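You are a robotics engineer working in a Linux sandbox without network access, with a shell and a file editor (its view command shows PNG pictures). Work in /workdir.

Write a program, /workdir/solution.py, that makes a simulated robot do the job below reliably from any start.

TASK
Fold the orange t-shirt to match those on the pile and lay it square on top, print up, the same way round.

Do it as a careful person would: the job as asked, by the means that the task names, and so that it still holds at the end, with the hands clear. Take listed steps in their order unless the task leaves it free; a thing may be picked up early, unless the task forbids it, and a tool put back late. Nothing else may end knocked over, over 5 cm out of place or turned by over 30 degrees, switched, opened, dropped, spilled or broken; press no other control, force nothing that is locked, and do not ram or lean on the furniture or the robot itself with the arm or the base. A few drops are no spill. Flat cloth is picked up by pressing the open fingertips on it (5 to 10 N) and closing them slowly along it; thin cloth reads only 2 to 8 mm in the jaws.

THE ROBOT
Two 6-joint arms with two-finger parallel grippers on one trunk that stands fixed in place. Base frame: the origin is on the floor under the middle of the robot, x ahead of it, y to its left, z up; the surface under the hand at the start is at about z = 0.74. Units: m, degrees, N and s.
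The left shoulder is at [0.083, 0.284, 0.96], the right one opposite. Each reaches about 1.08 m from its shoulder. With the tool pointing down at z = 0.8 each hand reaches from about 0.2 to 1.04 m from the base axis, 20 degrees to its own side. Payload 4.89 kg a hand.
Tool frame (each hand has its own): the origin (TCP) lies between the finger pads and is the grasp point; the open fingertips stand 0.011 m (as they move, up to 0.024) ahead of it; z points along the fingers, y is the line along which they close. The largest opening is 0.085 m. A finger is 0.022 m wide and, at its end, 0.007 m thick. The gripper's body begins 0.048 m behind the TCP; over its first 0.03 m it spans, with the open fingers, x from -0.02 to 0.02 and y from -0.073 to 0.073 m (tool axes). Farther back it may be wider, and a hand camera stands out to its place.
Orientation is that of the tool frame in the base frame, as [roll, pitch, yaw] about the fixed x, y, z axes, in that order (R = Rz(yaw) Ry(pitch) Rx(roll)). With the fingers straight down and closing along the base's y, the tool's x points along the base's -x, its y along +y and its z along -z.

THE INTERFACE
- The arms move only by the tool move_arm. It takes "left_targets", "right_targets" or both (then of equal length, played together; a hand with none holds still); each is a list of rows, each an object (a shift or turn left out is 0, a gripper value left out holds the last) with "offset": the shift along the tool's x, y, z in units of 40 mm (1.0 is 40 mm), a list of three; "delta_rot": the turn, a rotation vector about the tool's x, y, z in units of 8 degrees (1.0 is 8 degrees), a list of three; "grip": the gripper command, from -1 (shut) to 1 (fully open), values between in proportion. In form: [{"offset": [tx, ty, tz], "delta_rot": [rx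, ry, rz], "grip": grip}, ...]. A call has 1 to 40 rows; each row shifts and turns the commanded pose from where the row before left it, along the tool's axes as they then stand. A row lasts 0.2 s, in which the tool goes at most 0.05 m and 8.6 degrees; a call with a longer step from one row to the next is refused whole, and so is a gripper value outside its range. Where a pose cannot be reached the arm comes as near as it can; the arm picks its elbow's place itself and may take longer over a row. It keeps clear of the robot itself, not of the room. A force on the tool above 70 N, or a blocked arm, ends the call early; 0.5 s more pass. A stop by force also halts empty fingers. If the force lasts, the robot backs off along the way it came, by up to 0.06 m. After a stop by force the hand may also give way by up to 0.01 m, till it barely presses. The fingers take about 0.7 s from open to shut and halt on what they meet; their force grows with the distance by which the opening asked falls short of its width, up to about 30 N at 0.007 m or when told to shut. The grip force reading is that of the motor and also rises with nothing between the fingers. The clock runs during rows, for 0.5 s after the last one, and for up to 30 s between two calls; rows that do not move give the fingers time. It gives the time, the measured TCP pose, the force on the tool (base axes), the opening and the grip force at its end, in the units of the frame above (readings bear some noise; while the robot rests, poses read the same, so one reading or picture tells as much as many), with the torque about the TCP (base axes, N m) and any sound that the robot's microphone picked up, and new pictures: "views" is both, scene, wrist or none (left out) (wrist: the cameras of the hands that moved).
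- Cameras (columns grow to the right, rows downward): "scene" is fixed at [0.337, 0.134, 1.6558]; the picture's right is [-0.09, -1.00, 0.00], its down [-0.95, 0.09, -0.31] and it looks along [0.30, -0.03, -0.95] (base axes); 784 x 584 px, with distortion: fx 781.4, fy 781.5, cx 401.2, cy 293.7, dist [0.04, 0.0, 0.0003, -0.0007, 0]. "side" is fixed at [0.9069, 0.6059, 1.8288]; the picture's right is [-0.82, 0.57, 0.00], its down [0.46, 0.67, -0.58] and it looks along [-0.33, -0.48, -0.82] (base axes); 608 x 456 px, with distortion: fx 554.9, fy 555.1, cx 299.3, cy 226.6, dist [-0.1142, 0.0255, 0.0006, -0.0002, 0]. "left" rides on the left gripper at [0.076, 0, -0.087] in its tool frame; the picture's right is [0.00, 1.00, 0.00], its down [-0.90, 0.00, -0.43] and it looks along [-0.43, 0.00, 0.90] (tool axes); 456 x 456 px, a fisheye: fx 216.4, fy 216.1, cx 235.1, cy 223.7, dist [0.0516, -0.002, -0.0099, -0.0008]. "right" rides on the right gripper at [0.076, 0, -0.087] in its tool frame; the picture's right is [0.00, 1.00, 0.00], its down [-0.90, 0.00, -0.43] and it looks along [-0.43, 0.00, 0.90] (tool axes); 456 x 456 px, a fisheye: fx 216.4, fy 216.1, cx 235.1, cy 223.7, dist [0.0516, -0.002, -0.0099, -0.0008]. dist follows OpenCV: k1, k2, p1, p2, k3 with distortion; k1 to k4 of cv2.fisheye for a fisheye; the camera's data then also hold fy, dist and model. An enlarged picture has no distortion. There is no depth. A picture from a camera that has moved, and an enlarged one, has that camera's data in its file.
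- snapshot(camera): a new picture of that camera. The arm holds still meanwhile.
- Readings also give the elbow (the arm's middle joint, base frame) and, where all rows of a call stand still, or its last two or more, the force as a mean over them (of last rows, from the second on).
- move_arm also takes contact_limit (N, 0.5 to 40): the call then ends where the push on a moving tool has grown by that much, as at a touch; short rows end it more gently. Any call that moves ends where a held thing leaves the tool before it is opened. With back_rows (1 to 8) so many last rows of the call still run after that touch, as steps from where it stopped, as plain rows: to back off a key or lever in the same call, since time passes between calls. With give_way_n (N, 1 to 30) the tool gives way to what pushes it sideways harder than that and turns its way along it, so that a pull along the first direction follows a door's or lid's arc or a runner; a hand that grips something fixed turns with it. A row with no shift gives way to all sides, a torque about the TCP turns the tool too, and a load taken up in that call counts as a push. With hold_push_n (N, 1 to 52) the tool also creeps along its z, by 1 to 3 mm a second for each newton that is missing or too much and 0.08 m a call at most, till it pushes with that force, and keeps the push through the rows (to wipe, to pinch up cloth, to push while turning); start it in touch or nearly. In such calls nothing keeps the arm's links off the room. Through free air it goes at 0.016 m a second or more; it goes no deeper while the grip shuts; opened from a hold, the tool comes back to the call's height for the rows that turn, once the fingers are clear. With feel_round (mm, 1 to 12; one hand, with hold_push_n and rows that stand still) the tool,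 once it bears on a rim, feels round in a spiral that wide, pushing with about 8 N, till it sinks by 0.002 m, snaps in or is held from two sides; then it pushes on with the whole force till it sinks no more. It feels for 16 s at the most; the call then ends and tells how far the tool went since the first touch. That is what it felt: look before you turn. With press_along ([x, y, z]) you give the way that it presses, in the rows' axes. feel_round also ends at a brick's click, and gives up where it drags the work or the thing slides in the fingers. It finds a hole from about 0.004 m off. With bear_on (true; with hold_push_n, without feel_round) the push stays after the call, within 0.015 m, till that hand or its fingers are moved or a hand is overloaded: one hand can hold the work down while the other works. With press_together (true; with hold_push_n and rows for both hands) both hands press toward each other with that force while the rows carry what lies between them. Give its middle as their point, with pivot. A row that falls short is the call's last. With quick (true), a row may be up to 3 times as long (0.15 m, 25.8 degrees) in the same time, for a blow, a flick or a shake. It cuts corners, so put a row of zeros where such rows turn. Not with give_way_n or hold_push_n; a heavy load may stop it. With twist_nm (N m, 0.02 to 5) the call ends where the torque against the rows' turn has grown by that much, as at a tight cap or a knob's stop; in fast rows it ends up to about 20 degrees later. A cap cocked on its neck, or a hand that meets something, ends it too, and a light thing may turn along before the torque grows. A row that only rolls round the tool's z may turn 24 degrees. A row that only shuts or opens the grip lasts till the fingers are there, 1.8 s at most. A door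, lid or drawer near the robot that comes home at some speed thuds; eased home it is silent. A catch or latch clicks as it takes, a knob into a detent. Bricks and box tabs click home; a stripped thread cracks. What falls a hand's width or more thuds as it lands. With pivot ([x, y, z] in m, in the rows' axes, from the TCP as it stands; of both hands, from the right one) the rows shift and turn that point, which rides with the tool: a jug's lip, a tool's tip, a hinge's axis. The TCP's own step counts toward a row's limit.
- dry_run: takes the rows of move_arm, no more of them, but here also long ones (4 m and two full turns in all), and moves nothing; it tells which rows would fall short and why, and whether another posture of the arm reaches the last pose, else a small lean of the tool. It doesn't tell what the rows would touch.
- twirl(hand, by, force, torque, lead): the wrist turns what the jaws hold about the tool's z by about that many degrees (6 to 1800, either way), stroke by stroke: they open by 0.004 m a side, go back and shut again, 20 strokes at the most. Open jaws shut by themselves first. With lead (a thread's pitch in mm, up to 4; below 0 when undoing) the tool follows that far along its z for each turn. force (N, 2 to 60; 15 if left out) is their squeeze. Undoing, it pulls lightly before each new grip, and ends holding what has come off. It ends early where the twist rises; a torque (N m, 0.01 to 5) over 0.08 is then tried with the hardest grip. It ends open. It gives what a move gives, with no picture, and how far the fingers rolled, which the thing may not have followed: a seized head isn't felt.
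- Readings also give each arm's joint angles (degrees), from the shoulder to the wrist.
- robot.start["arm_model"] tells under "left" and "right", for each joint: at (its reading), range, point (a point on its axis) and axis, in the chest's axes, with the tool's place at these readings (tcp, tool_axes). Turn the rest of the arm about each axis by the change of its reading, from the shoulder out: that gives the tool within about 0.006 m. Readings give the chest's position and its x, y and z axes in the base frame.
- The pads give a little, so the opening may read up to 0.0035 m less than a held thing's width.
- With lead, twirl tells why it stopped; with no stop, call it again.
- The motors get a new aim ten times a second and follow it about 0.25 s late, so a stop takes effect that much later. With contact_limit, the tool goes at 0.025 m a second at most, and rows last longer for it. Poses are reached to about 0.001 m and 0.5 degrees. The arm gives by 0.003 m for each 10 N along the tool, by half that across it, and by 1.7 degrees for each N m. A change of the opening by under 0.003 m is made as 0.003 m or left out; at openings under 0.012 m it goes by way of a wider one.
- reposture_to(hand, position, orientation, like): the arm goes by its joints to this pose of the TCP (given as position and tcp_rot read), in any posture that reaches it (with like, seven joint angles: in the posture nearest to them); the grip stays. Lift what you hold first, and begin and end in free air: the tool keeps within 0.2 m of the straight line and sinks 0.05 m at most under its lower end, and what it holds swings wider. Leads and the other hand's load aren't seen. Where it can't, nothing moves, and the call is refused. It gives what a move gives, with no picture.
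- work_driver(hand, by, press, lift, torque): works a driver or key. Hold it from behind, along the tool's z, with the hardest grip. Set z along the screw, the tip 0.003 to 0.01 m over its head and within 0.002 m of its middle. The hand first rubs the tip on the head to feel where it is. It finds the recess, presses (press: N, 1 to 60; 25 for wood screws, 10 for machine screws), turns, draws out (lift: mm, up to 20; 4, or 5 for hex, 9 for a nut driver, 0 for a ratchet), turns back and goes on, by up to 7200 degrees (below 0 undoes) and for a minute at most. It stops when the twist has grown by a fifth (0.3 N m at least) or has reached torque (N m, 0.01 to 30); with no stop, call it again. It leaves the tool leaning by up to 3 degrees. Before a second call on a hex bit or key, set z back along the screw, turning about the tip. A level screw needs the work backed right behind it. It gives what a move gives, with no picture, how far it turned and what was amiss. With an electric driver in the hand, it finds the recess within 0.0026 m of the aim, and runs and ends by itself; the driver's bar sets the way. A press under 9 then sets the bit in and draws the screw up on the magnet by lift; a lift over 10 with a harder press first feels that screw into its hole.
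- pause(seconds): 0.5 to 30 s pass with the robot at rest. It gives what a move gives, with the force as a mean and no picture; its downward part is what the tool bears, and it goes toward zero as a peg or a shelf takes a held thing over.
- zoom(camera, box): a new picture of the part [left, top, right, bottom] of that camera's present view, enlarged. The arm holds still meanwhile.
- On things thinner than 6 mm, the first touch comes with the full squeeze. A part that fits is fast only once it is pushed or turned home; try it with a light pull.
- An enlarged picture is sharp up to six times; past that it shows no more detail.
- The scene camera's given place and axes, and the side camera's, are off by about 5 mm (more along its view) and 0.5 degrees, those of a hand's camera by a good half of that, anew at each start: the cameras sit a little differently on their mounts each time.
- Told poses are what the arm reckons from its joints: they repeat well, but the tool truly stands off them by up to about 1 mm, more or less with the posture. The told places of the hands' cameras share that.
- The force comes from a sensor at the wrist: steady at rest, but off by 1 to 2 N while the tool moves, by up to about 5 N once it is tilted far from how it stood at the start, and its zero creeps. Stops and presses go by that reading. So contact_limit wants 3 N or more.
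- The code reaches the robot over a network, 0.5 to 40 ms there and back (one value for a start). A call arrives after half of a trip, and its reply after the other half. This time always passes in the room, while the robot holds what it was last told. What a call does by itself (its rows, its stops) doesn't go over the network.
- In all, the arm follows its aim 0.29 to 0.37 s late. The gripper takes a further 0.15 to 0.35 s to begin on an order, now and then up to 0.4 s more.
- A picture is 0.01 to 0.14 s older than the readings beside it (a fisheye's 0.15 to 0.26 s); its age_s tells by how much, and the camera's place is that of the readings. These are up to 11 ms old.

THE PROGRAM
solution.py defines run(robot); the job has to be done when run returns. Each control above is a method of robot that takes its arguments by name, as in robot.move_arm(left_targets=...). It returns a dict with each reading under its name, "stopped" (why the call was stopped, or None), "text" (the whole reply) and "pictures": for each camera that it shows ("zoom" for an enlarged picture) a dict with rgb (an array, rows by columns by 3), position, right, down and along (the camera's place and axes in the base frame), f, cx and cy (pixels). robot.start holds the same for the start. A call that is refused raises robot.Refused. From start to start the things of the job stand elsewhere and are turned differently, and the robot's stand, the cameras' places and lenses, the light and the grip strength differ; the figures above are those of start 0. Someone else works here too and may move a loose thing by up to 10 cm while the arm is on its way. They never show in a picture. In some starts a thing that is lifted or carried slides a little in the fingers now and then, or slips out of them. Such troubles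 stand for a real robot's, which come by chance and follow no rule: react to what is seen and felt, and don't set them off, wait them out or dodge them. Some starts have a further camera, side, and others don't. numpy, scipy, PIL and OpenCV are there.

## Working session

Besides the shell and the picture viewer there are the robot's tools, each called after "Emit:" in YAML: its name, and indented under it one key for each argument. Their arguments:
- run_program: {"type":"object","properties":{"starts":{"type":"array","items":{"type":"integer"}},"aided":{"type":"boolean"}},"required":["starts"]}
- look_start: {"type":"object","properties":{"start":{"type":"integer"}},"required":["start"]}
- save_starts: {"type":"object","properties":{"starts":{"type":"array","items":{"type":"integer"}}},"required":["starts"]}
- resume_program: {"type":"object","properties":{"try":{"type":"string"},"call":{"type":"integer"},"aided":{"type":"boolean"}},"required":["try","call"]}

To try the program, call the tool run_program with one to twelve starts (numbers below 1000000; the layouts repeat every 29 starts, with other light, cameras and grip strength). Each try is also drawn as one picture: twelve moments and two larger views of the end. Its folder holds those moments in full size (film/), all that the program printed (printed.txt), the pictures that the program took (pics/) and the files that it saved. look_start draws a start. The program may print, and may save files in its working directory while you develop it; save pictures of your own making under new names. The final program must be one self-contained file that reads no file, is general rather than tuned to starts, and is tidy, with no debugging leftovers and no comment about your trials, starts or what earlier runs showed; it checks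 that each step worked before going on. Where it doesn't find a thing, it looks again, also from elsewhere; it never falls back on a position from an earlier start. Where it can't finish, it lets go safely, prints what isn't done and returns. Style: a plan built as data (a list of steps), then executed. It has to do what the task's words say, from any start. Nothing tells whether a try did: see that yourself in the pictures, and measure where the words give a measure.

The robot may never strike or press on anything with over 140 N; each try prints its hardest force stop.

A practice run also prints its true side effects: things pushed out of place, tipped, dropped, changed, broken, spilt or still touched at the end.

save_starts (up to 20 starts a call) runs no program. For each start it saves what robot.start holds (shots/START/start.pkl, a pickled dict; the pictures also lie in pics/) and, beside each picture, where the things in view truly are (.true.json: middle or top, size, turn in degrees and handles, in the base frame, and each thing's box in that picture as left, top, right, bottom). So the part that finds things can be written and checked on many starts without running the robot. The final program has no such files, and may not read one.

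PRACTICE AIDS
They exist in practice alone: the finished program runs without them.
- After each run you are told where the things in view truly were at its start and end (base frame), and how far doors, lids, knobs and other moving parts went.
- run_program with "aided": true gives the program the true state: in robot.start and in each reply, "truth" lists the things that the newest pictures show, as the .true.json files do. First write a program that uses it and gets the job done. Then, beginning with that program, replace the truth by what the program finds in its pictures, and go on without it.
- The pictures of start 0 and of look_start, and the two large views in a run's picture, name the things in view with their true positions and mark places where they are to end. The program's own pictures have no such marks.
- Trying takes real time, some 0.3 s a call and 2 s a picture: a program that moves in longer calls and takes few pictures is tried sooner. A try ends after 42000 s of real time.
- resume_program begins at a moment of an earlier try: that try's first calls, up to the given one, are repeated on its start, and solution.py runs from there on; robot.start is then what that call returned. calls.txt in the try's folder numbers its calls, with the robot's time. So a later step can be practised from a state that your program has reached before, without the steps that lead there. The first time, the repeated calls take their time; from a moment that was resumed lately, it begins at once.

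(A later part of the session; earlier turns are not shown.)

```bash
cd /workdir && head -c 29000 src/c_job.py
```

```text
# ---------------------------------------------------------------- the job

SIZE_TOLERANCE = 0.025
OVER, DIRECT, HANG_TWIST, STROKE, GRAB = 0.02, True, -90, True, "edge"
TWIST, BACK, PULL_HEIGHT, SLEEVE_V, SLEEVE_W, FLAT, TRIMS = -55, 0, 0.48, 0.14, 0.015, 0.015, 2


class Job:
    """What is known of the table, the pile and the shirt."""

    def __init__(self, robot):
        self.robot = robot
        self.arms = Arms(robot)
        self.table = None       # its least and greatest (x, y)
        self.pile = None
        self.work = None        # the frame in which the shirt is to be folded
        self.shirt = None       # the frame in which it was last seen
        self.spot = None        # its middle
        self.first_tip = None   # a bite chosen for the next start from a tip
        self.pile_hand, self.free_hand = HANDS
        self.relays = self.pulls = 0

    def look(self, hand, xy, height):
        """A picture from one hand's camera, with the other hand out of the way."""
        self.arms.move({hand: viewing(hand, xy, height), OTHER[hand]: parked(OTHER[hand]), "pace": 2},
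                       {hand: Goal()})
        return self.picture(hand)

    def picture(self, hand):
        return self.robot.snapshot(camera=hand)["pictures"][hand]

    def cloth(self, picture, xy, z=TABLE_Z + 0.004):
        """The loose shirt in a picture."""
        plane = Map(picture, xy, 0.45, z)
        patch = Patch(plane, ~plane.cover(self.pile.corners(0.012), self.pile.top))
        self.spot = patch.middle
        return patch

    def see(self, xy, height=0.52, z=TABLE_Z + 0.004):
        return self.cloth(self.look(self.free_hand, xy, height), xy, z)

    def see_pile(self, near, top):
        self.pile = measure_pile(self.look(self.pile_hand, near.origin, 0.42), near, top)


def held(frame, span, v, z, yaws, **more):
    """A leg with the fingertips of both hands level, `span` apart across a frame."""
    return {**{hand: holding(hand, frame.at(SIDE[hand] * span / 2, v), z, pointing_down(yaws[hand]))
               for hand in HANDS}, **more}


def pull_taut(arms, frame, most):
    """Draw the hands apart until the cloth between them is taut. Gives the span to keep."""
    def apart(by):
        return {hand: arms.shifted(hand, np.append(SIDE[hand] * by / 2 * frame.across, 0)) for hand in HANDS}

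    def span():
        return np.linalg.norm(arms.tip("left") - arms.tip("right"))

    arms.move(apart(most - span()), contact_limit=3)
    arms.check_grip(HANDS)
    return span() - 0.008


def arc(hand, start, end, yaw, land, points=8):
    """The goals that carry a pinched edge over a fold, to `land` above the table."""
    goals = []
    for part in np.linspace(0, 1, points + 1)[1:]:
        way = (1 - np.cos(np.pi * part)) / 2
        rise = 0.45 * np.sin(np.pi * part) + 0.55 * (1 - abs(2 * way - 1))
        z = TABLE_Z + part * land + 0.85 * rise * np.linalg.norm(end - start) / 2
        goals.append(holding(hand, start + way * (end - start), z, pointing_down(yaw)))
    return goals


def choose_work_frame(table, pile, free_hand):
    """Where the flat shirt lies on the table, clear of the pile and best within reach.

    Its collar points the other way than those on the pile, as it is turned over at the end.
    """
    rows = ((0, 0.1), (0.12, 0.27), (0.27, 0.27), (0.42, 0.27), (HEM[1], HEM[0]))
    u, v = np.array([(u, v) for v, half in rows for u in np.linspace(-half, half, 5)]
                    + [(0.31 * SIDE[free_hand], 0.16)]).T
    necks = np.dstack(np.meshgrid(np.arange(0.25, 1, 0.01), np.arange(-0.45, 0.45, 0.01))).reshape(-1, 1, 2)
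    straight = 0 if pile.frame.along[0] < 0 else 180
    best, least = None, np.inf
    for turn in range(-20, 21, 5):
        frame = Frame(np.zeros(2), straight + turn)
        points = necks + frame.at(u, v)
        off_table = np.maximum(table[0] - points, points - table[1]).max(axis=(1, 2))
        cost = 40 * np.maximum(off_table + 0.025, 0) + 10 * np.maximum(off_table + 0.08, 0) ** 2
        cost += 20 * np.maximum(0.08 - pile.distance(points).min(axis=1), 0) + 0.002 * abs(turn)
        for hand in HANDS:
            bites = necks + frame.at(SIDE[hand] * np.array([0.08, 0.08, 0]), np.array([0, HEM[1], 0.16]))
            reach = np.linalg.norm(bites - arm_base(hand)[:2], axis=2)
            cost += np.sum(12 * (reach - np.clip(reach, 0.42, 0.86)) ** 2 + 0.5 * (reach - 0.65) ** 2, axis=1)
        if cost.min() < least:
            best, least = Frame(necks[cost.argmin(), 0], frame.angle), cost.min()
    return best


def survey(job):
    """Find the pile, the table and the loose shirt, and choose where to work."""
    job.arms.move({hand: Goal(np.array([0.55, SIDE[hand] * 0.35, 1.3]), pointing_down(0), FULL_OPENING)
                   for hand in HANDS}, {"left": Goal()})
    pictures = {hand: job.picture(hand) for hand in HANDS}
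    gear, top = locate_pile(list(pictures.values()))
    job.pile_hand, job.free_hand = HANDS if gear.origin[1] > 0 else HANDS[::-1]
    job.see_pile(gear, top)
    job.cloth(pictures[job.free_hand], np.array([0.65, 0]))
    job.table = find_table(pictures.values(), (gear.origin + job.spot) / 2)
    job.table[1, 0] = min(job.table[1, 0], job.table[0, 0] + 0.75)
    job.work = choose_work_frame(job.table, job.pile, job.free_hand)


def tip_bite(cloth, measure):
    """A pinch of the tip at which a measure of the cloth's points is greatest."""
    tip, inward = cloth.tip(measure)
    return Bite(tip + 0.014 * inward, tuple(closing_yaw(inward) + turn for turn in (0, 30, -30)))


def take_tip(job):
    """Pinch the tip that sticks out farthest."""
    hand = job.free_hand
    if job.first_tip is None:
        cloth = job.see(job.spot, 0.45)
        offsets = cloth.points - cloth.middle
        job.first_tip = tip_bite(cloth, np.linalg.norm(offsets, axis=1) + 0.2 * SIDE[hand] * offsets[:, 1])
    bite, job.first_tip = job.first_tip, None
    pinch(job.arms, {hand: bite})


def take_opposite_tip(job):
    """Hang the shirt from the held tip, trail it onto the table and pinch its far end."""
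    arms, hand, other = job.arms, job.free_hand, job.pile_hand
    down = pointing_down(closing_yaw(job.work.across) + TWIST)

    def over(u, height):
        return {hand: holding(hand, job.work.at(SIDE[hand] * u, 0.16), TABLE_Z + height, down)}

    landing = job.work.at(-SIDE[hand] * 0.08, 0.16)
    arms.move({hand: arms.raised(hand, 0.2)}, over(-0.25, 0.62))
    arms.move(over(-0.19, 0.56), over(0.1, 0.47), over(0.37, 0.24))
    arms.check_grip([hand])
    arms.move({other: viewing(other, landing, 0.36), "pace": 2.5}, {other: Goal()})
    cloth = job.cloth(job.picture(other), landing)
    pinch(arms, {other: tip_bite(cloth, np.linalg.norm(cloth.points - arms.tip(hand)[:2], axis=1))})


def stretch(job, v, twist):
    """Lift the shirt by its two tips and draw it taut, as far out along v as the arms reach."""
    arms, work = job.arms, job.work
    yaws = {job.pile_hand: closing_yaw(work.across), job.free_hand: closing_yaw(work.across) + twist}
    z = TABLE_Z + 0.39
    while v > 0.3 and not all(held(work, 0.54, v, z, yaws).values()):
        v -= 0.01
    arms.move({hand: arms.raised(hand, 0.12) for hand in HANDS}, held(work, 0.47, v, z, yaws))
    return pull_taut(arms, work, DIAGONAL + 0.02), v, yaws


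def spread(job):
    """Draw the stretched shirt down onto the table, and change the second hand to the next tip."""
    if DIRECT:
        return
    arms, work, hand = job.arms, job.work, job.pile_hand
    span, _, yaws = stretch(job, 0.05, 80)
    arms.move(*[held(work, span - slack, v, TABLE_Z + height, yaws)
                for v, height, slack in ((0.14, 0.305, 0), (0.39, 0.07, 0), (0.42, 0.016, 0.012))])
    arms.check_grip(HANDS)
    let_go(arms, [hand])
    middle = work.at(SIDE[hand] * 0.08, 0.24)
    arms.move({hand: viewing(hand, middle, 0.45), "pace": 2.5}, {hand: Goal()})
    cloth = job.cloth(job.picture(hand), middle)
    distances = np.linalg.norm(cloth.points - arms.tip(job.free_hand)[:2], axis=1)
    distances *= work.coords(cloth.points)[1] < 0.42 - 0.16
    if distances.max() < 0.42:
        raise Setback("the shirt hasn't come open")
    pinch(arms, {hand: tip_bite(cloth, distances)})


def lay_out(job):
    """Draw the stretched shirt down onto the table. Unless its hem lies open, take the next tip."""
    arms, work, hand = job.arms, job.work, job.pile_hand
    span, start, yaws = stretch(job, 0.45, HANG_TWIST)
    path = ((start - 0.1, 0.305, 0), (0.1, 0.07, 0), (0.07, 0.016, 0.012))
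    if BACK:
        path = ((start - 0.1, 0.305, 0), (0.122 - BACK, 0.11, 0), (0.122 - 0.3 * BACK, 0.06, 0), (0.122, 0.016, 0.012))
    arms.move(*[held(work, span - slack, v, TABLE_Z + height, yaws) for v, height, slack in path])
    arms.check_grip(HANDS)
    let_go(arms, [hand])
    middle = work.at(SIDE[hand] * 0.05, 0.24)
    arms.move({hand: viewing(hand, middle, 0.45), "pace": 2.5}, {hand: Goal()})
    job.seen = cloth = job.cloth(job.picture(hand), middle)
    if hem_corners(cloth, work):
        let_go(arms, [job.free_hand])
        return
    distances = np.linalg.norm(cloth.points - arms.tip(job.free_hand)[:2], axis=1)
    distances *= work.coords(cloth.points)[1] > 0.07 + 0.16
    job.relays += 1
    if distances.max() < 0.42 or job.relays % 3 == 0:
        raise Setback("the shirt hasn't come open")
    pinch(arms, {hand: tip_bite(cloth, distances)})
    return "lay it out"


def hem_corners(cloth, frame):
    """The hem's corners, if the hem lies open and about square across the frame."""
    edge = np.hstack([outline((HEM[0], HEM[1] - 0.15), HEM), HEM_EDGE])
    hem = np.percentile(frame.coords(cloth.points)[1], 98)
    body, _ = cloth.fit(Frame(frame.at(0, hem - HEM[1]), frame.angle), edge)
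    if cloth.misfit(body, edge) > 0.008 or cloth.print_area > 0.003:
        return None
    us, vs = body.coords(cloth.points)
    return {hand: cloth.tip((vs + SIDE[hand] * us) * (vs > HEM[1] - 0.06))[0] for hand in HANDS}


def pull_straight(job):
    """Lift the shirt by the hem's corners, so that its creases fall out, and draw it down flat."""
    arms, work, cloth = job.arms, job.work, job.seen
    corners = hem_corners(cloth, work)
    if not corners:
        raise Setback("the hem doesn't lie open")
    span = np.linalg.norm(corners["left"] - corners["right"])
    yaws = pinch(arms, {hand: Bite(corner - 0.012 * SIDE[hand] * work.across - 0.014 * work.along,
                                   (closing_yaw(work.across),)) for hand, corner in corners.items()})
    end = HEM[1] - 0.014
    height = 0.49 if job.pulls else PULL_HEIGHT
    job.pulls += 1
    top = end - height - 0.03
    path = ((top, height), (top + 0.09, height - 0.05), (end - 0.03, 0.07), (end, 0.014))
    legs = [held(work, span - 0.03, v, TABLE_Z + height, yaws) for v, height in path]
    arms.move(legs[0])
    arms.move(*legs[1:])
    arms.check_grip(HANDS)
    let_go(arms, HANDS)


def check_flat(job):
    """See that the shirt lies flat with its print down."""
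    job.seen = cloth = job.see(job.work.at(0, 0.23))
    edges = [COLLAR_EDGE, one_side(SIDE_EDGE, 1), one_side(SIDE_EDGE, -1), HEM_EDGE]
    job.shirt, _ = cloth.fit(job.work, np.hstack(edges))
    if cloth.print_area > 0.002:
        u, v = job.work.coords(cloth.points)
        job.first_tip = tip_bite(cloth, SIDE[job.pile_hand] * u - 0.3 * v)
        raise Setback("the shirt lies with its print up")
    if max(cloth.misfit(job.shirt, edge) for edge in edges) > FLAT and job.pulls < 2:
        raise Setback("the shirt doesn't lie flat", "pull it straight")


def fold_in(job, places, inset, width, land, rise):
    """Pinch the side edges, each hand at its v, and lay them over creases that lie `width` apart."""
    arms, shirt = job.arms, job.shirt
    bites, ends = {}, {}
    for hand, v in places.items():
        u = max(SIDE[hand] * np.array(job.seen.sides(shirt, v))) - inset
        bites[hand] = Bite(shirt.at(SIDE[hand] * u, v), (closing_yaw(shirt.across),))
        ends[hand] = shirt.at(SIDE[hand] * (width - u), v)
    yaws = pinch(arms, bites)
    for hand, bite in bites.items():
        arms.move(*[{hand: goal} for goal in arc(hand, bite.point, ends[hand], yaws[hand], land)])
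        arms.check_grip([hand])
        let_go(arms, [hand], -SIDE[hand] * shirt.across if STROKE else None)
        arms.move({hand: arms.shifted(hand, np.append(SIDE[hand] * 0.26 * shirt.across, 0.03)), "pace": 2})
        land += rise


def fold_sleeves(job):
    """Draw each sleeve over to the middle, so that its side of the shirt folds in behind it."""
    fold_in(job, dict.fromkeys(HANDS, SLEEVE_V), 0.015, job.pile.width + SLEEVE_W, 0.016, 0.008)


def even_sides(job):
    """Fold in what still stands out at the sides, until the shirt is as wide as the pile."""
    shirt, half = job.shirt, job.pile.width / 2
    vs = np.array([0.435, 0.38, 0.32, 0.26, 0.2, 0.15, 0.1, 0.065])
    for attempt in range(TRIMS + 1):
        job.seen = job.see(shirt.at(0, 0.23), z=TABLE_Z + 0.008)
        right, left = np.array([job.seen.sides(shirt, v) for v in vs]).T
        excess = {"left": left - half, "right": -right - half}
        log('     excess', _r(excess["left"]), _r(excess["right"]))
        places = {hand: vs[np.argmax(excess[hand] + 0.02 * vs)] for hand in HANDS if excess[hand].max() > 0.016}
        if not places:
            return
        if attempt < TRIMS:
            fold_in(job, places, 0.011, job.pile.width - 0.008, 0.016, 0)
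    raise Setback("the sides aren't folded in evenly")


def fold_hem(job):
    """Lay the hem over onto the shoulders."""
    if GRAB == "shop":
        return
    arms, shirt, cloth = job.arms, job.shirt, job.seen
    collar = np.mean([cloth.ends(shirt, u)[0] for u in (-0.06, -0.05, 0.05, 0.06)])
    bites, ends = {}, {}
    for hand in HANDS:
        u = SIDE[hand] * (max(SIDE[hand] * np.array(cloth.sides(shirt, collar + 0.43))) - 0.025)
        point = shirt.at(u, cloth.ends(shirt, u)[1] - 0.015)
        choices = closing_yaw(shirt.along, -90 * SIDE[hand]), heading(point - arm_base(hand)[:2])
        bites[hand] = Bite(point, choices, 0.04, 0.002)
        ends[hand] = shirt.at(SIDE[hand] * abs(u), collar + 0.04)
    yaws = pinch(arms, bites)
    arcs = [arc(hand, bites[hand].point, ends[hand], yaws[hand], 0.026) for hand in HANDS]
    arms.move(*[dict(zip(HANDS, goals)) for goals in zip(*arcs)])
    arms.check_grip(HANDS)
    let_go(arms, HANDS, -shirt.along if STROKE else None)


def take_bundle(job):
    """Pinch the two corners of the folded end."""
    shirt = job.shirt
    job.see_pile(job.pile.frame, job.pile.top)
    cloth = job.see(shirt.at(0, 0.12), 0.4, TABLE_Z + 0.012)
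    right, left = np.median([cloth.sides(shirt, v) for v in np.linspace(0.06, 0.19, 5)], axis=0)
    collar, fold = np.median([cloth.ends(shirt, u) for u in np.linspace(-0.06, 0.06, 7)], axis=0)
    log('     bundle', _r([left, right, collar, fold]))
    job.shirt = shirt = Frame(shirt.at((left + right) / 2, collar), shirt.angle)
    job.span, job.length = left - right - 0.05, fold - collar
    end, inset, opening, thickness = {"edge": (1, -0.015, 0.04, 0.005), "mid": (1, -0.028, 0.035, 0.006),
                                      "wide": (1, -0.016, 0.055, 0.005), "collar": (0, 0.052, 0.05, 0.006),
                                      "shop": (0, 0.018, 0.045, 0.002)}[GRAB]
    bites = {}
    for hand in HANDS:
        u = SIDE[hand] * job.span / 2
        yaw = closing_yaw(shirt.along, -90 * SIDE[hand])
        choices = yaw, heading(shirt.at(u, 0.24) - arm_base(hand)[:2])
        bites[hand] = Bite(shirt.at(u, cloth.ends(shirt, u)[end] + inset), choices, opening, thickness)
    job.yaws = pinch(job.arms, bites)
    job.inset = 0.015 if end else inset + 0.012


def stack(job):
    """Lift the folded shirt, carry it to the pile and draw it down on top, print up."""
    arms, shirt, pile, span = job.arms, job.shirt, job.pile, job.span
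    hanging = job.length - job.inset
    turn = (pile.frame.angle - shirt.angle) % 360 - 180
    yaws = {hand: yaw + turn for hand, yaw in job.yaws.items()}
    top, half = pile.top + 0.01, pile.length / 2
    way = -1 if GRAB == "collar" else 1
    if GRAB == "shop":
        arms.move(held(shirt, span, 0.13, 0.9, job.yaws), held(shirt, span, 0.42, top + hanging + 0.04, job.yaws))
        arms.move(held(pile.frame, span, 0.02 - half, top + hanging + 0.04, yaws), {"left": Goal()})
        arms.move(held(pile.frame, span, 0.05 - half, top + hanging - 0.02, yaws),
                  held(pile.frame, span, half + 0.01, top + 0.225, yaws))
        arms.move(held(pile.frame, span, half - 0.06, top + 0.175, yaws), held(pile.frame, span, 0.07 - half, top + 0.075, yaws),
                  held(pile.frame, span, 0.03 - half, top + 0.022, yaws))
        return let_go(arms, HANDS, -pile.frame.along)
    start, end = (job.inset, job.length) if way < 0 else (hanging, 0)
    arms.move(held(shirt, span, start + 0.3 * (end - start), 0.85, job.yaws),
              held(shirt, span, start + 0.9 * (end - start), 0.99, job.yaws),
              held(shirt, span, start + 0.9 * (end - start), top + hanging + 0.05, job.yaws))
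    arms.move(held(pile.frame, span, way * (-half - OVER), top + hanging + 0.04, yaws), {"left": Goal()})
    arms.check_grip(HANDS)
    reach = pile.length - job.inset
    path = ((0.035, reach - 0.04), (0.11, reach - 0.105)), ((reach - 0.05, 0.06), (reach, 0.022))
    for part in path:
        arms.move(*[held(pile.frame, span, way * (x - half), top + z, yaws) for x, z in part])
    let_go(arms, HANDS, way * pile.frame.along if STROKE else None)


def check_stack(job):
    """See that the shirt lies square on the pile with its print up."""
    pile = job.pile
    picture = job.look(job.pile_hand, pile.frame.origin, 0.42)
    _save(Map(picture, pile.frame.origin, 0.225, pile.top + 0.01, 0.001), 'm999_stack.png', [(pile.corners(), (0, 255, 0))])
    job.arms.park()


class Step(NamedTuple):
    name: str
    act: Callable
    resume: str     # the step to go on from when this one fails


PLAN = [
    Step("survey the table", survey, "survey the table"),
    Step("take a tip", take_tip, "take a tip"),
    Step("take the opposite tip", take_opposite_tip, "take a tip"),
    Step("spread the shirt", spread, "take a tip"),
    Step("lay it out", lay_out, "take a tip"),
    Step("pull it straight", pull_straight, "take a tip"),
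    Step("see that it lies flat", check_flat, "take a tip"),
    Step("fold the sleeves in", fold_sleeves, "take a tip"),
    Step("even the sides", even_sides, "take a tip"),
    Step("fold the hem up", fold_hem, "take a tip"),
    Step("take the folded shirt", take_bundle, "take a tip"),
    Step("lay it on the pile", stack, "take a tip"),
    Step("check the pile", check_stack, "take a tip"),
]
MAX_SETBACKS = 8


def put_down(job):
    """Lay down whatever is held, on the free part of the table, and take the hands away."""
    arms = job.arms
    holders = [hand for hand in HANDS if arms.opening(hand) < 0.02]
    if holders:
        let_go(arms, holders)
    arms.park()


def run(robot):
    job = Job(robot)
    names = [step.name for step in PLAN]
    index = setbacks = 0
    while index < len(PLAN):
        step = PLAN[index]
        try:
            again = step.act(job)
            index = names.index(again) if again else index + 1
        except Setback as setback:
            print(f"Couldn't {step.name}: {setback}.")
            put_down(job)
            setbacks += 1
            if setbacks > MAX_SETBACKS:
                print("Not done: " + ", ".join(names[index:]) + ".")
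                return
            index = names.index(setback.resume or step.resume)
    print("The shirt is folded and lies on the pile.")
```

```bash
cd /workdir && cat src/z_dev.py src/emuflat.py dev/build.py dev/go.py; ls dev; nproc; ls runs | tail -15
```

```text
# ---- development only
import time as _t, pickle as _pk
_LOG=open('log.txt','w'); _T0=_t.time(); _N=[0,0]
def log(*a): print(*a,file=_LOG,flush=True)
def _r(x,n=3): return np.round(np.asarray(x,float),n).tolist()
class _Rob:
    def __init__(s,r): s.r=r; s.start=r.start; s.Refused=r.Refused; s.t=0; s.near=False
    def __getattr__(s,k):
        f=getattr(s.r,k)
        def g(**kw):
            if k=='move_arm' and V.get('views') and _STEP[0] not in ('survey','check_stack') and s.near: kw['views']='both' if _STEP[0] in V['views'] else 'scene'
            d=f(**kw); _N[0]+=1
            if k=='move_arm':
                s.near=any(d[h+'_gripper_width']<.07 for h in HANDS)
                if kw.get('views') and _STEP[0] in V.get('side',()) and 'side' in s.start['pictures']: s.r.snapshot(camera='side'); _N[0]+=1
            if k=='move_arm':
                s.t=d['time']; hs=[h for h in HANDS if h+'_targets' in kw]
                log(f"#{_N[0]} [{_t.time()-_T0:.0f}] t={d['time']:.1f} n={len(kw[hs[0]+'_targets'])}",*[f"{h[0].upper()} {_r(d[h+'_position'])} F{_r(d[h+'_wrist_force'],0)} w{d[h+'_gripper_width']*1e3:.1f}/{d[h+'_grasp_force']:.0f}" for h in hs],(d['stopped'] or '')[:70])
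                for x in d['text'].split('\n'):
                    if x and not x.startswith(('left','right','chest','time','stopped','done','truth')): log('     >',x[:200])
            else: log(f'#{_N[0]} {k} {kw}')
            for t in d.get('truth') or []:
                if t['name']=='orange t-shirt' and k=='snapshot': log('     tee',t['own_corners'],t['neck'],t['top_z'])
            return d
        return g
_MAPS=[]
def _save(plane,name,pts=(),mask=None):
    im=(plane.rgb*(0.45+0.55*plane.seen[...,None])).astype('u1').copy()
    if mask is not None: cv2.drawContours(im,cv2.findContours(mask.astype('u1'),cv2.RETR_LIST,cv2.CHAIN_APPROX_NONE)[0],-1,(255,255,0),1)
    for P,c in pts:
        for p in np.reshape(P,(-1,2)): cv2.circle(im,tuple(int(round(x)) for x in ((p-plane.corner)/plane.cell)[::-1]),1 if len(np.reshape(P,(-1,2)))>4 else 3,c,-1)
    im=np.ascontiguousarray(im[::-1,::-1]); cv2.imwrite(name,im[...,::-1])
_cloth=Job.cloth
def _c(self,*a,**k):
    p=_cloth(self,*a,**k); p.name=f'm{_N[0]:03d}_{_STEP[0]}.png'; p.pts=[]; _MAPS[:]=[p]; _save(p.plane,p.name); log('     area %.4f print %.4f'%(p.area,p.print_area),_r(p.middle)); return p
Job.cloth=_c
_fit=Patch.fit
def _f(self,guess,edge,*a,**k):
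    fr,m=_fit(self,guess,edge,*a,**k); log('     fit',_r(guess.origin),round(guess.angle),'->',_r(fr.origin),round(fr.angle,1),'misfit %.4f'%m)
    if hasattr(self,'pts') and m<getattr(self,'best',9): self.best=m; self.pts=[(fr.at(*edge),(0,255,0))]; _save(self.plane,self.name,self.pts)
    return fr,m
Patch.fit=_f
_mis=Patch.misfit
def _m(self,fr,edge):
    m=_mis(self,fr,edge); log('     misfit %.4f n=%d'%(m,edge.shape[1])); return m
Patch.misfit=_m
_pinch=pinch
def pinch(arms,bites,*a,**k):
    log('     bites',{h:(_r(b.point),round(b.yaws[0])) for h,b in bites.items()})
    if _MAPS: p=_MAPS[0]; p.pts+=[(b.point,(0,255,255)) for b in bites.values()]; _save(p.plane,p.name,p.pts)
    return _pinch(arms,bites,*a,**k)
_STEP=['']; V={}
def _wrap(f):
    def g(job):
        _STEP[0]=f.__name__; log('==',f.__name__); _N[1]+=1
        if job.robot.t>V.get('tmax',400) or f.__name__==V.get('stop'): raise SystemExit
        try: r=f(job)
        except Setback as e:
            log('SETBACK',f.__name__,e,e.resume)
            if not any(x in str(e) for x in V.get('lenient',())): raise
            r=None
        if f.__name__=='survey': log('     work',_r(job.work.origin),job.work.angle,'table',_r(job.table),'pile',_r(job.pile.frame.origin),round(job.pile.frame.angle),_r([job.pile.width,job.pile.length,job.pile.top]))
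        return r
    return g
_run=run
def run(robot):
    global MAX_SETBACKS
    V.update(KEYS.get(str(round(float(robot.start['pictures']['scene']['position'][0]),4)),KEYS.get('*',{}))); log('variant',V)
    MAX_SETBACKS=V.get('setbacks',MAX_SETBACKS); globals().update({k:v for k,v in V.items() if k.isupper()})
    PLAN[:]=[s._replace(act=_wrap(globals()[V.get(s.act.__name__,s.act.__name__)])) for s in PLAN]
    try: _run(_Rob(robot))
    except SystemExit: log('cut')
    except Exception:
        import traceback; log(traceback.format_exc()); print('CRASH')


def place(job):
    survey(job); c=job.robot.r.c; w=job.work; up=V.get('up')
    fr=Frame(w.at(0,0.42),w.angle+180) if up else w
    s=np.sign(fr.along[0])*(1 if up else -1)
    xy=fr.at(s*c.uv[:,0],c.uv[:,1]); z=0.003+c.face*0.00125*(1 if up else -1)
    c.x[:,:2]=xy-[0.6,0]; c.x[:,2]=z; c.v[:]=0; job.robot.r.calm=0; job.shirt=fr
    job.seen=job.see(w.at(0,.22))
    if V['first']=='lay it out': pinch(job.arms,{h:Bite(w.at(SIDE[h]*.253,.125),(closing_yaw(w.across),)) for h in HANDS})
    return V['first']
"""build.py OUT 'dict of start->variant' [extra files]"""
import sys,pickle,os
def source(variants,extra=()):
    K={}
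    for n,v in variants.items():
        if n=='*': K[n]=v; continue
        st=pickle.load(open(f'/workdir/shots/{n}/start.pkl','rb')); k=str(round(float(st['pictures']['scene']['position'][0]),4)); assert k not in K; K[k]={**variants.get('*',{}),**v}
    return ''.join(open(f'/workdir/src/{f}.py').read() for f in ('a_motion','b_sight','c_job',*extra,'z_dev'))+f'KEYS={K!r}\n'
if __name__=='__main__': open('/workdir/solution.py','w').write(source(eval(sys.argv[1]),sys.argv[2:]))
"""go.py 'variant' start[:paramset] ... : whole program in the emulator"""
import sys,os; sys.path.insert(0,'/workdir/dev'); os.environ['OMP_NUM_THREADS']='1'
import numpy as np, cv2, emu, build, shutil, io, contextlib
P=[dict(B=1e-5,mu=0.3,mut=0.35),dict(B=6e-6,mu=0.45,mut=0.5,drag=2.5),dict(B=2e-5,mu=0.5,mut=0.6),dict(B=3.5e-6,mu=0.45,mut=0.5,drag=2.5,damp=1.0)]
def job(a):
    n,k,*x=a.split(':'); n,k=int(n),int(k); d=f'/tmp/e/{n}_{k}'+''.join(x).replace('=','').replace(',','_'); shutil.rmtree(d,True); os.makedirs(d); os.chdir(d)
    V={**eval(sys.argv[1]),**eval(f'dict({"".join(x)})')}; r=emu.Robot(n,aided=True,params=P[k],heap=20); g={}; o=io.StringIO()
    with contextlib.redirect_stdout(o):
        exec(build.source({'*':V},V.get('extra',())),g); g['run'](r)
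    X=r.c.pts()[:,:2]-r.pl[-1]['centre'][:2]; L=X@emu.Rz(r.pl[-1]['yaw'])[:2,:2]; r.frame('end'); r.sheet(d+'/film.jpg',6)
    return f'{a} awake {r.awake:.0f} t {r.t:.0f} box {np.r_[L.min(0),L.max(0)].round(3)}\n'+o.getvalue()
if __name__=='__main__':
    import multiprocessing as mp
    with mp.Pool(2) as p:
        for x in p.imap(job,sys.argv[2:]): print(x,flush=True)
big.py
build.py
cloth.py
e1.py
e2.py
e3.py
e4.py
emu.py
fake0.py
films.py
fin.py
geo.py
go.py
h1.py
heaps
jit.py
kin.py
lay.py
lib0.py
lib1.py
maps.py
mont.py
p1.py
p2.py
p3.py
p4.py
pics.py
render.py
sheet.py
side.py
src_009
src_010
src_011
src_012
strips.py
t1.py
t2.py
t3.py
t4.py
t5.py
t6.py
t7.py
tr.py
v1.py
v2.py
v3.py
x.py
2
011_start5
011_start6
011_start9
012_start0
012_start13
012_start16
012_start19
012_start21
012_start24
012_start26
012_start28
012_start4
012_start5
012_start6
012_start9
```

```bash
cd /workdir && cat dev/maps.py dev/fin.py dev/side.py dev/tr.py dev/h1.py dev/big.py; cat runs/012_start0/log.txt | head -60; ls runs/012_start0
```

```text
"""maps.py ROUND [cols] [size] [starts..]: the maps of each try in a row"""
import sys,glob,cv2,numpy as np,os
R=sys.argv[1]; cols=int(sys.argv[2]); S=int(sys.argv[3]); rows=[]; pat=os.environ.get('PAT','m*.png'); crop=int(os.environ.get('CROP',45))
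ds=[glob.glob(f'/workdir/runs/{R}_start{n}')[0] for n in sys.argv[4:]] or sorted(glob.glob(f'/workdir/runs/{R}_start*'),key=lambda s:int(s.split('start')[1]))
ims=[]
for d in ds:
    F=sorted(sum([glob.glob(d+'/'+p) for p in pat.split(',')],[])); F=[f for f in F if 'survey' not in f]; row=[]
    for f in F[:cols if not os.environ.get('FLOW') else None]:
        im=cv2.imread(f); im=cv2.resize(im[crop:-crop or None,crop:-crop or None],(S,S),interpolation=cv2.INTER_AREA if S<360 else cv2.INTER_CUBIC); cv2.putText(im,d.split('start')[1]+' '+os.path.basename(f)[1:-4],(2,12),0,.42,(0,255,255),1); row.append(im)
    ims+=row if os.environ.get('FLOW') else row+[np.zeros((S,S,3),'u1')]*(cols-len(row))
ims+=[ims[0]*0]*(-len(ims)%cols)
cv2.imwrite('/workdir/view/a.jpg',np.vstack([np.hstack(ims[i:i+cols]) for i in range(0,len(ims),cols)]),[1,85])
"""fin.py ROUND cols size starts..: last wrist picture in the true pile frame (collar up), 1 cm ticks"""
import sys,glob,json,re,cv2,numpy as np,pickle
sys.path.insert(0,'/workdir/dev'); from h1 import *
R,cols,S=sys.argv[1],int(sys.argv[2]),int(sys.argv[3]); ims=[]
def truepile(n):
    T=json.load(open(glob.glob(f'/workdir/shots/{int(n)%29}/pics/*scene.true.json')[0]))
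    T=[t for f in glob.glob(f'/workdir/shots/{int(n)%29}/pics/*.true.json') for t in (lambda x:x if isinstance(x,list) else x['things'])(json.load(open(f))) if t['name'].startswith('folded')]
    return max(T,key=lambda t:(t.get('middle') or t.get('centre'))[2])
if __name__=='__main__':
  for n in sys.argv[4:] or sorted([d.split('start')[1] for d in glob.glob(f'/workdir/runs/{R}_start*')],key=int):
    d=f'/workdir/runs/{R}_start{n}'; t=truepile(n); c=np.array((t.get('middle') or t.get('centre'))[:2]); fr=Frame(c,t['yaw']-90)
    p=load(sorted(glob.glob(d+'/pics/*_left.png')+glob.glob(d+'/pics/*_right.png'))[-1]); H=.17
    g=(np.arange(S)+.5)/S*2*H-H; V,U=np.meshgrid(g,g,indexing='ij'); right=direction_of(fr.angle+90)
    xy=c+U[...,None]*right+V[...,None]*fr.along; col,row,_=project(p,np.dstack([xy,np.full((S,S),.812)]))
    im=cv2.remap(np.ascontiguousarray(p['rgb'][...,::-1]),col.astype('f4'),row.astype('f4'),cv2.INTER_CUBIC); px=lambda u,v:(int((u+H)/2/H*S),int((v+H)/2/H*S))
    cv2.rectangle(im,px(-.1075,-.122),px(.1075,.122),(0,255,0),1); cv2.rectangle(im,px(-.1325,-.147),px(.1325,.147),(255,255,0),1)
    m=re.findall(r'tee (\[\[.*\]\]) (\[.*?\]) (\S+)',open(d+'/log.txt').read())
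    if m:
        for k,q in enumerate(eval(m[-1][0])+[eval(m[-1][1])]): w=np.array(q[:2])-c; cv2.circle(im,px(w@right,w@fr.along),3,[(255,0,0),(255,0,0),(0,0,0),(0,0,0),(255,0,255)][k],-1)
    cv2.putText(im,f'{n} '+(m[-1][2] if m else ''),(2,14),0,.5,(0,255,255),1); ims.append(im)
  ims+=[ims[0]*0]*(-len(ims)%cols); cv2.imwrite('/workdir/view/a.jpg',np.vstack([np.hstack(ims[i:i+cols]) for i in range(0,len(ims),cols)]),[1,88])
"""side.py size half ROUND_startN:n,n,.. : pictures cropped round the pile (or TCP with AT=tcp)"""
import sys,cv2,numpy as np,json,re,glob
S,H=int(sys.argv[1]),float(sys.argv[2]); rows=[]
for a in sys.argv[3:]:
  d,fs=a.split(':'); D=f'/workdir/runs/{d}'; L=open(D+'/log.txt').read(); m=re.search(r'pile (\[.*?\])',L); P=np.array(eval(m[1])+[.88]); row=[]
  if fs.startswith('-'): fs=[f.split('/')[-1][:-4] for f in sorted(glob.glob(D+'/pics/*_side.png'))[int(fs):]]
  else: fs=[f if '_' in f else f'{int(f):03d}_side' for f in fs.split(',')]
  for f in fs:
    im=cv2.imread(f'{D}/pics/{f}.png'); c=json.load(open(f'{D}/pics/{f}.json')); r=P-c['position']; z=r@c['along']; x,y=c['cx']+c['f']*(r@c['right'])/z,c['cy']+c['f']*(r@c['down'])/z; h=int(H*c['f']/z)
    o=cv2.resize(cv2.getRectSubPix(im,(2*h,2*h),(float(x),float(y))),(S,S),interpolation=cv2.INTER_CUBIC); cv2.putText(o,d.split('start')[1]+' '+f,(2,13),0,.45,(0,255,255),1); row.append(o)
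  rows.append(row)
n=max(map(len,rows)); cv2.imwrite('/workdir/view/a.jpg',np.vstack([np.hstack(r+[r[0]*0]*(n-len(r))) for r in rows]),[1,85])
"""tr.py ROUND: true corners in the fitted shirt frame at each look after check_flat"""
import sys,glob,re,numpy as np
sys.path.insert(0,'/workdir/dev'); from h1 import *
for d in sorted(glob.glob(f'/workdir/runs/{sys.argv[1]}_start*'),key=lambda s:int(s.split('start')[1])):
    L=open(d+'/log.txt').read(); i=L.rfind('== check_flat')
    if i<0: continue
    L=L[i:]; m=re.search(r'-> (\[.*?\]) (\S+) misfit',L); fr=Frame(np.array(eval(m[1])),float(m[2])); print('start',d.split('start')[1]); step=''; last=None
    for l in L.split('\n'):
        if l.startswith('=='): step=l[3:]
        m=re.search(r'tee (\[\[.*\]\]) (\[.*?\]) (\S+)',l)
        if m and step in sys.argv[2].split(',') and l!=last:
            last=l; P=np.array(eval(m[1])+[eval(m[2])]); u,v=fr.coords(P[:,:2]); o=[*np.argsort(-u[:2]),*(2+np.argsort(-u[2:4])),4]
            print('  %-11s'%step,' '.join('(%4d %3d %2d)'%(u[k]*1e3,v[k]*1e3,(P[k,2]-.74)*1e3) for k in o),'top %d'%((float(m[3])-.74)*1e3))
        if 'excess' in l and len(sys.argv)>3: print('      ',l.replace('0.0','').replace(',',''))
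import sys,glob,json,re,cv2,numpy as np
g={}; exec(''.join(open(f'/workdir/src/{f}.py').read() for f in ('a_motion','b_sight','c_job')),g); globals().update(g)
def load(f):
    p=json.load(open(f[:-4]+'.json')); p['rgb']=cv2.imread(f)[...,::-1]; return p
def cases(R,steps):
    for d in sorted(glob.glob(f'/workdir/runs/{R}_start*')):
        L=open(d+'/log.txt').read(); m=re.search(r'work (\[.*?\]) (-?\d+) table .* pile (\[.*?\]) (-?\d+) (\[.*?\])',L)
        work=Frame(np.array(eval(m[1])),int(m[2])); pile=Pile(Frame(np.array(eval(m[3])),int(m[4])),*eval(m[5]))
        for f in sorted(glob.glob(d+'/m*.png')):
            n=int(f.split('/m')[-1][:3])
            if not any(s in f for s in steps): continue
            P=[x for k in (n+1,n) for x in glob.glob(d+f'/pics/{k:03d}_*.png') if 'left' in x or 'right' in x]
            if not P: continue
            pl=Map(load(P[0]),work.at(0,.23),.45,TABLE_Z+.004)
            try: yield f.split('runs/')[1],work,Patch(pl,~pl.cover(pile.corners(.012),pile.top))
            except Setback: pass
if __name__=='__main__':
  for R in ('010','011'):
    for name,work,cloth in cases(R,('spread','pull_straight','lay_out')):
        out=[]
        for turn in (0,180):
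            fr=Frame(work.at(0,.46*(turn>0)),work.angle+turn)
            sides=outline((HEM[0],HEM[1]-.15),HEM)
            edge=np.hstack([sides,HEM_EDGE]); hem=np.percentile(fr.coords(cloth.points)[1],98)
            body,_=cloth.fit(Frame(fr.at(0,hem-HEM[1]),fr.angle),edge)
            out.append('%.3f'%cloth.misfit(body,edge)+' '+' '.join('%.3f'%cloth.misfit(body,e) for e in (one_side(sides,1),one_side(sides,-1),HEM_EDGE)))
        print(name,'area %.3f print %.4f'%(cloth.area,cloth.print_area),' | '.join(out))
"""big.py cols size half file...: maps re-centred on the cloth, enlarged"""
import sys,glob,cv2,numpy as np
cols,S,H=int(sys.argv[1]),int(sys.argv[2]),int(float(sys.argv[3])/.002); ims=[]
for p in sys.argv[4:]:
  for f in sorted(glob.glob('/workdir/runs/'+p)):
    im=cv2.imread(f); m=(im[...,2].astype(int)-im[...,0]>50).astype('u1'); n,l,st,c=cv2.connectedComponentsWithStats(m); k=1+np.argmin(np.hypot(*(c[1:]-225).T)+1e3*(st[1:,4]<2500)); x,y=st[k,0]+st[k,2]/2,st[k,1]+st[k,3]/2
    o=cv2.resize(cv2.getRectSubPix(im,(2*H,2*H),(float(x),float(y))),(S,S),interpolation=cv2.INTER_CUBIC); cv2.putText(o,f.split('start')[1].replace('/m',' ')[:-4],(2,13),0,.45,(0,255,255),1); ims.append(o)
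ims+=[ims[0]*0]*(-len(ims)%cols)
cv2.imwrite('/workdir/view/a.jpg',np.vstack([np.hstack(ims[i:i+cols]) for i in range(0,len(ims),cols)]),[1,85])
variant {'setbacks': 3, 'tmax': 200, 'lenient': ('evenly',), 'views': ('stack',), 'side': ('stack', 'pull_straight'), 'OVER': 0.04, 'GRAB': 'edge'}
== survey
#1 [5] t=2.4 n=8 L [0.549, 0.35, 1.3] F[-1.0, -0.0, -0.0] w85.2/0 R [0.55, -0.35, 1.3] F[0.0, 1.0, -0.0] w85.2/0 
#2 snapshot {'camera': 'left'}
     tee [[0.57, 0.067, 0.746], [0.609, 0.104, 0.742], [0.629, 0.038, 0.741], [0.67, 0.213, 0.747]] [0.679, 0.098, 0.742] 0.82
#3 snapshot {'camera': 'right'}
     tee [[0.57, 0.067, 0.746], [0.609, 0.104, 0.742], [0.629, 0.038, 0.741], [0.67, 0.213, 0.747]] [0.679, 0.098, 0.742] 0.82
#4 [15] t=5.7 n=5 L [0.45, 0.519, 1.15] F[0.0, -0.0, 0.0] w85.2/0 R [0.735, -0.295, 1.073] F[0.0, 0.0, 0.0] w85.2/0 
#5 snapshot {'camera': 'right'}
     tee [[0.57, 0.067, 0.746], [0.609, 0.104, 0.742], [0.629, 0.038, 0.741], [0.67, 0.213, 0.747]] [0.679, 0.098, 0.742] 0.82
     area 0.0376 print 0.0004 [0.627, 0.071]
     work [0.46, 0.28] -20 table [[0.399, -0.644], [1.149, 0.74]] pile [0.665, -0.304] 153 [0.215, 0.238, 0.793]
== take_tip
#6 [25] t=9.5 n=7 L [0.702, 0.071, 1.103] F[-0.0, -0.0, 0.0] w85.2/0 R [0.452, -0.52, 1.15] F[0.0, 0.0, -0.0] w85.2/0 
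#7 snapshot {'camera': 'left'}
     tee [[0.57, 0.067, 0.746], [0.609, 0.104, 0.742], [0.629, 0.038, 0.741], [0.67, 0.213, 0.747]] [0.679, 0.098, 0.742] 0.82
     area 0.0354 print 0.0006 [0.624, 0.077]
     bites {'left': ([0.655, 0.204], -16)}
#8 [30] t=11.0 n=3 L [0.655, 0.205, 0.874] F[0.0, 0.0, 0.0] w35.2/0 
#9 [110] t=13.7 n=5 L [0.656, 0.204, 0.766] F[-2.0, -1.0, 8.0] w10.9/1 
#10 [187] t=15.6 n=2 L [0.656, 0.204, 0.766] F[-1.0, -1.0, 5.0] w3.2/9 
== take_opposite_tip
#11 [301] t=19.5 n=16 L [0.522, -0.007, 1.384] F[-0.0, 1.0, -0.0] w3.2/9 
#12 [358] t=22.1 n=9 L [0.645, 0.319, 1.234] F[-0.0, -0.0, 0.0] w3.2/9 
#13 [426] t=24.4 n=8 L [0.738, 0.572, 1.004] F[-0.0, 1.0, 0.0] w3.2/8 
#14 [488] t=26.6 n=7 R [0.658, 0.151, 1.013] F[-0.0, -0.0, -0.0] w85.2/0 
#15 snapshot {'camera': 'right'}
     tee [[0.667, 0.357, 0.747], [0.639, 0.23, 0.742], [0.623, 0.228, 0.744], [0.742, 0.562, 0.982]] [0.741, 0.444, 0.743] 0.993
     area 0.0516 print 0.0030 [0.66, 0.403]
     bites {'right': ([0.633, 0.218], 0)}
#16 [540] t=28.6 n=2 R [0.633, 0.217, 0.873] F[0.0, -0.0, -0.0] w34.8/0 
#17 [622] t=31.3 n=5 R [0.635, 0.219, 0.769] F[1.0, 2.0, 10.0] w11.6/2 
#18 [663] t=32.5 n=2 R [0.634, 0.219, 0.769] F[1.0, 2.0, 8.0] w3.6/6 
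== spread
== lay_out
#19 [771] t=36.2 n=13 L [0.954, 0.347, 1.152] F[-1.0, 0.0, -1.0] w3.2/9 R [0.801, -0.095, 1.154] F[0.0, 0.0, -1.0] w3.2/5 
#20 [829] t=38.1 n=2 L [0.961, 0.368, 1.152] F[-1.0, -1.0, -0.0] w3.2/9 R [0.794, -0.115, 1.154] F[1.0, 1.0, -0.0] w3.6/6 stopped in row 2 (right hand): the force on the tool changed by as muc
#21 [957] t=41.6 n=13 L [0.609, 0.488, 0.781] F[0.0, -0.0, 0.0] w3.2/9 R [0.443, 0.025, 0.779] F[1.0, 1.0, 0.0] w3.6/5 
#22 [1012] t=43.0 n=1 R [0.443, 0.025, 0.779] F[0.0, 1.0, 0.0] w35.2/0 
#23 [1053] t=44.1 n=2 R [0.442, 0.025, 0.869] F[-1.0, 1.0, 0.0] w35.5/0 
#24 [1141] t=46.9 n=5 R [0.701, 0.112, 1.109] F[0.0, 0.0, 0.0] w85.2/0 
#25 snapshot {'camera': 'right'}
     tee [[0.868, 0.266, 0.743], [0.74, -0.036, 0.743], [0.463, -0.005, 0.741], [0.605, 0.477, 0.76]] [0.64, 0.215, 0.746] 0.77
     area 0.1222 print 0.0000 [0.649, 0.184]
     fit [0.374, 0.311] -20 -> [0.378, 0.299] -23.5 misfit 0.0031
     misfit 0.0031 n=46
#26 [1179] t=48.6 n=1 L [0.609, 0.488, 0.781] F[-1.0, -0.0, 0.0] w35.2/0 
#27 [1186] t=49.8 n=2 L [0.609, 0.488, 0.87] F[0.0, 0.0, 1.0] w35.2/0 
== pull_straight
     fit [0.374, 0.311] -20 -> [0.378, 0.299] -23.5 misfit 0.0031
     misfit 0.0031 n=46
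     bites {'left': ([0.85, 0.264], -20), 'right': ([0.728, -0.02], -20)}
#29 [1191] t=51.8 n=6 L [0.85, 0.262, 0.872] F[0.0, -0.0, 1.0] w35.2/0 R [0.729, -0.02, 0.873] F[0.0, -0.0, -0.0] w35.5/0 
#31 [1255] t=54.7 n=5 L [0.851, 0.264, 0.766] F[-1.0, -2.0, 7.0] w11.2/2 R [0.73, -0.018, 0.766] F[1.0, 2.0, 7.0] w13.3/2 
#33 [1326] t=56.6 n=2 L [0.851, 0.264, 0.767] F[-2.0, -2.0, 6.0] w3.2/29 R [0.73, -0.018, 0.766] F[0.0, 3.0, 4.0] w3.2/30 
#35 [1454] t=61.2 n=14 L [0.46, 0.441, 1.244] F[-0.0, -1.0, -0.0] w3.2/30 R [0.356, 0.158, 1.241] F[0.0, 2.0, 0.0] w3.2/30 
#37 [1546] t=64.7 n=9 L [0.726, 0.346, 1.014] F[-1.0, -2.0, 0.0] w3.2/30 R [0.625, 0.059, 1.016] F[0.0, 2.0, 0.0] w3.2/29 
#39 [1623] t=67.3 n=8 L [0.937, 0.269, 0.778] F[-0.0, -0.0, 1.0] w3.2/30 R [0.837, -0.018, 0.78] F[0.0, 1.0, -0.0] w3.2/30 
#41 [1677] t=69.8 n=1 L [0.938, 0.269, 0.778] F[-0.0, 1.0, 1.0] w35.2/0 R [0.837, -0.018, 0.78] F[0.0, 0.0, -0.0] w35.2/0 
#43 [1695] t=71.0 n=2 L [0.937, 0.269, 0.867] F[-0.0, 0.0, -0.0] w35.2/0 R [0.836, -0.018, 0.87] F[-1.0, 1.0, -0.0] w35.2/0 
calls.txt
film
film.png
log.txt
m005_survey.png
m007_take_tip.png
m015_take_opposite_tip.png
m025_lay_out.png
m045_check_flat.png
m058_even_sides.png
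m071_even_sides.png
m081_take_bundle.png
m999_stack.png
pics
printed.txt
solution.py
```

```bash
cd /workdir && PAT='m*check_flat.png,m*even*.png,m*bundle.png,m999*' python3 dev/maps.py 012 6 260 0 13 21 24 5
```

```text
(no output)
```

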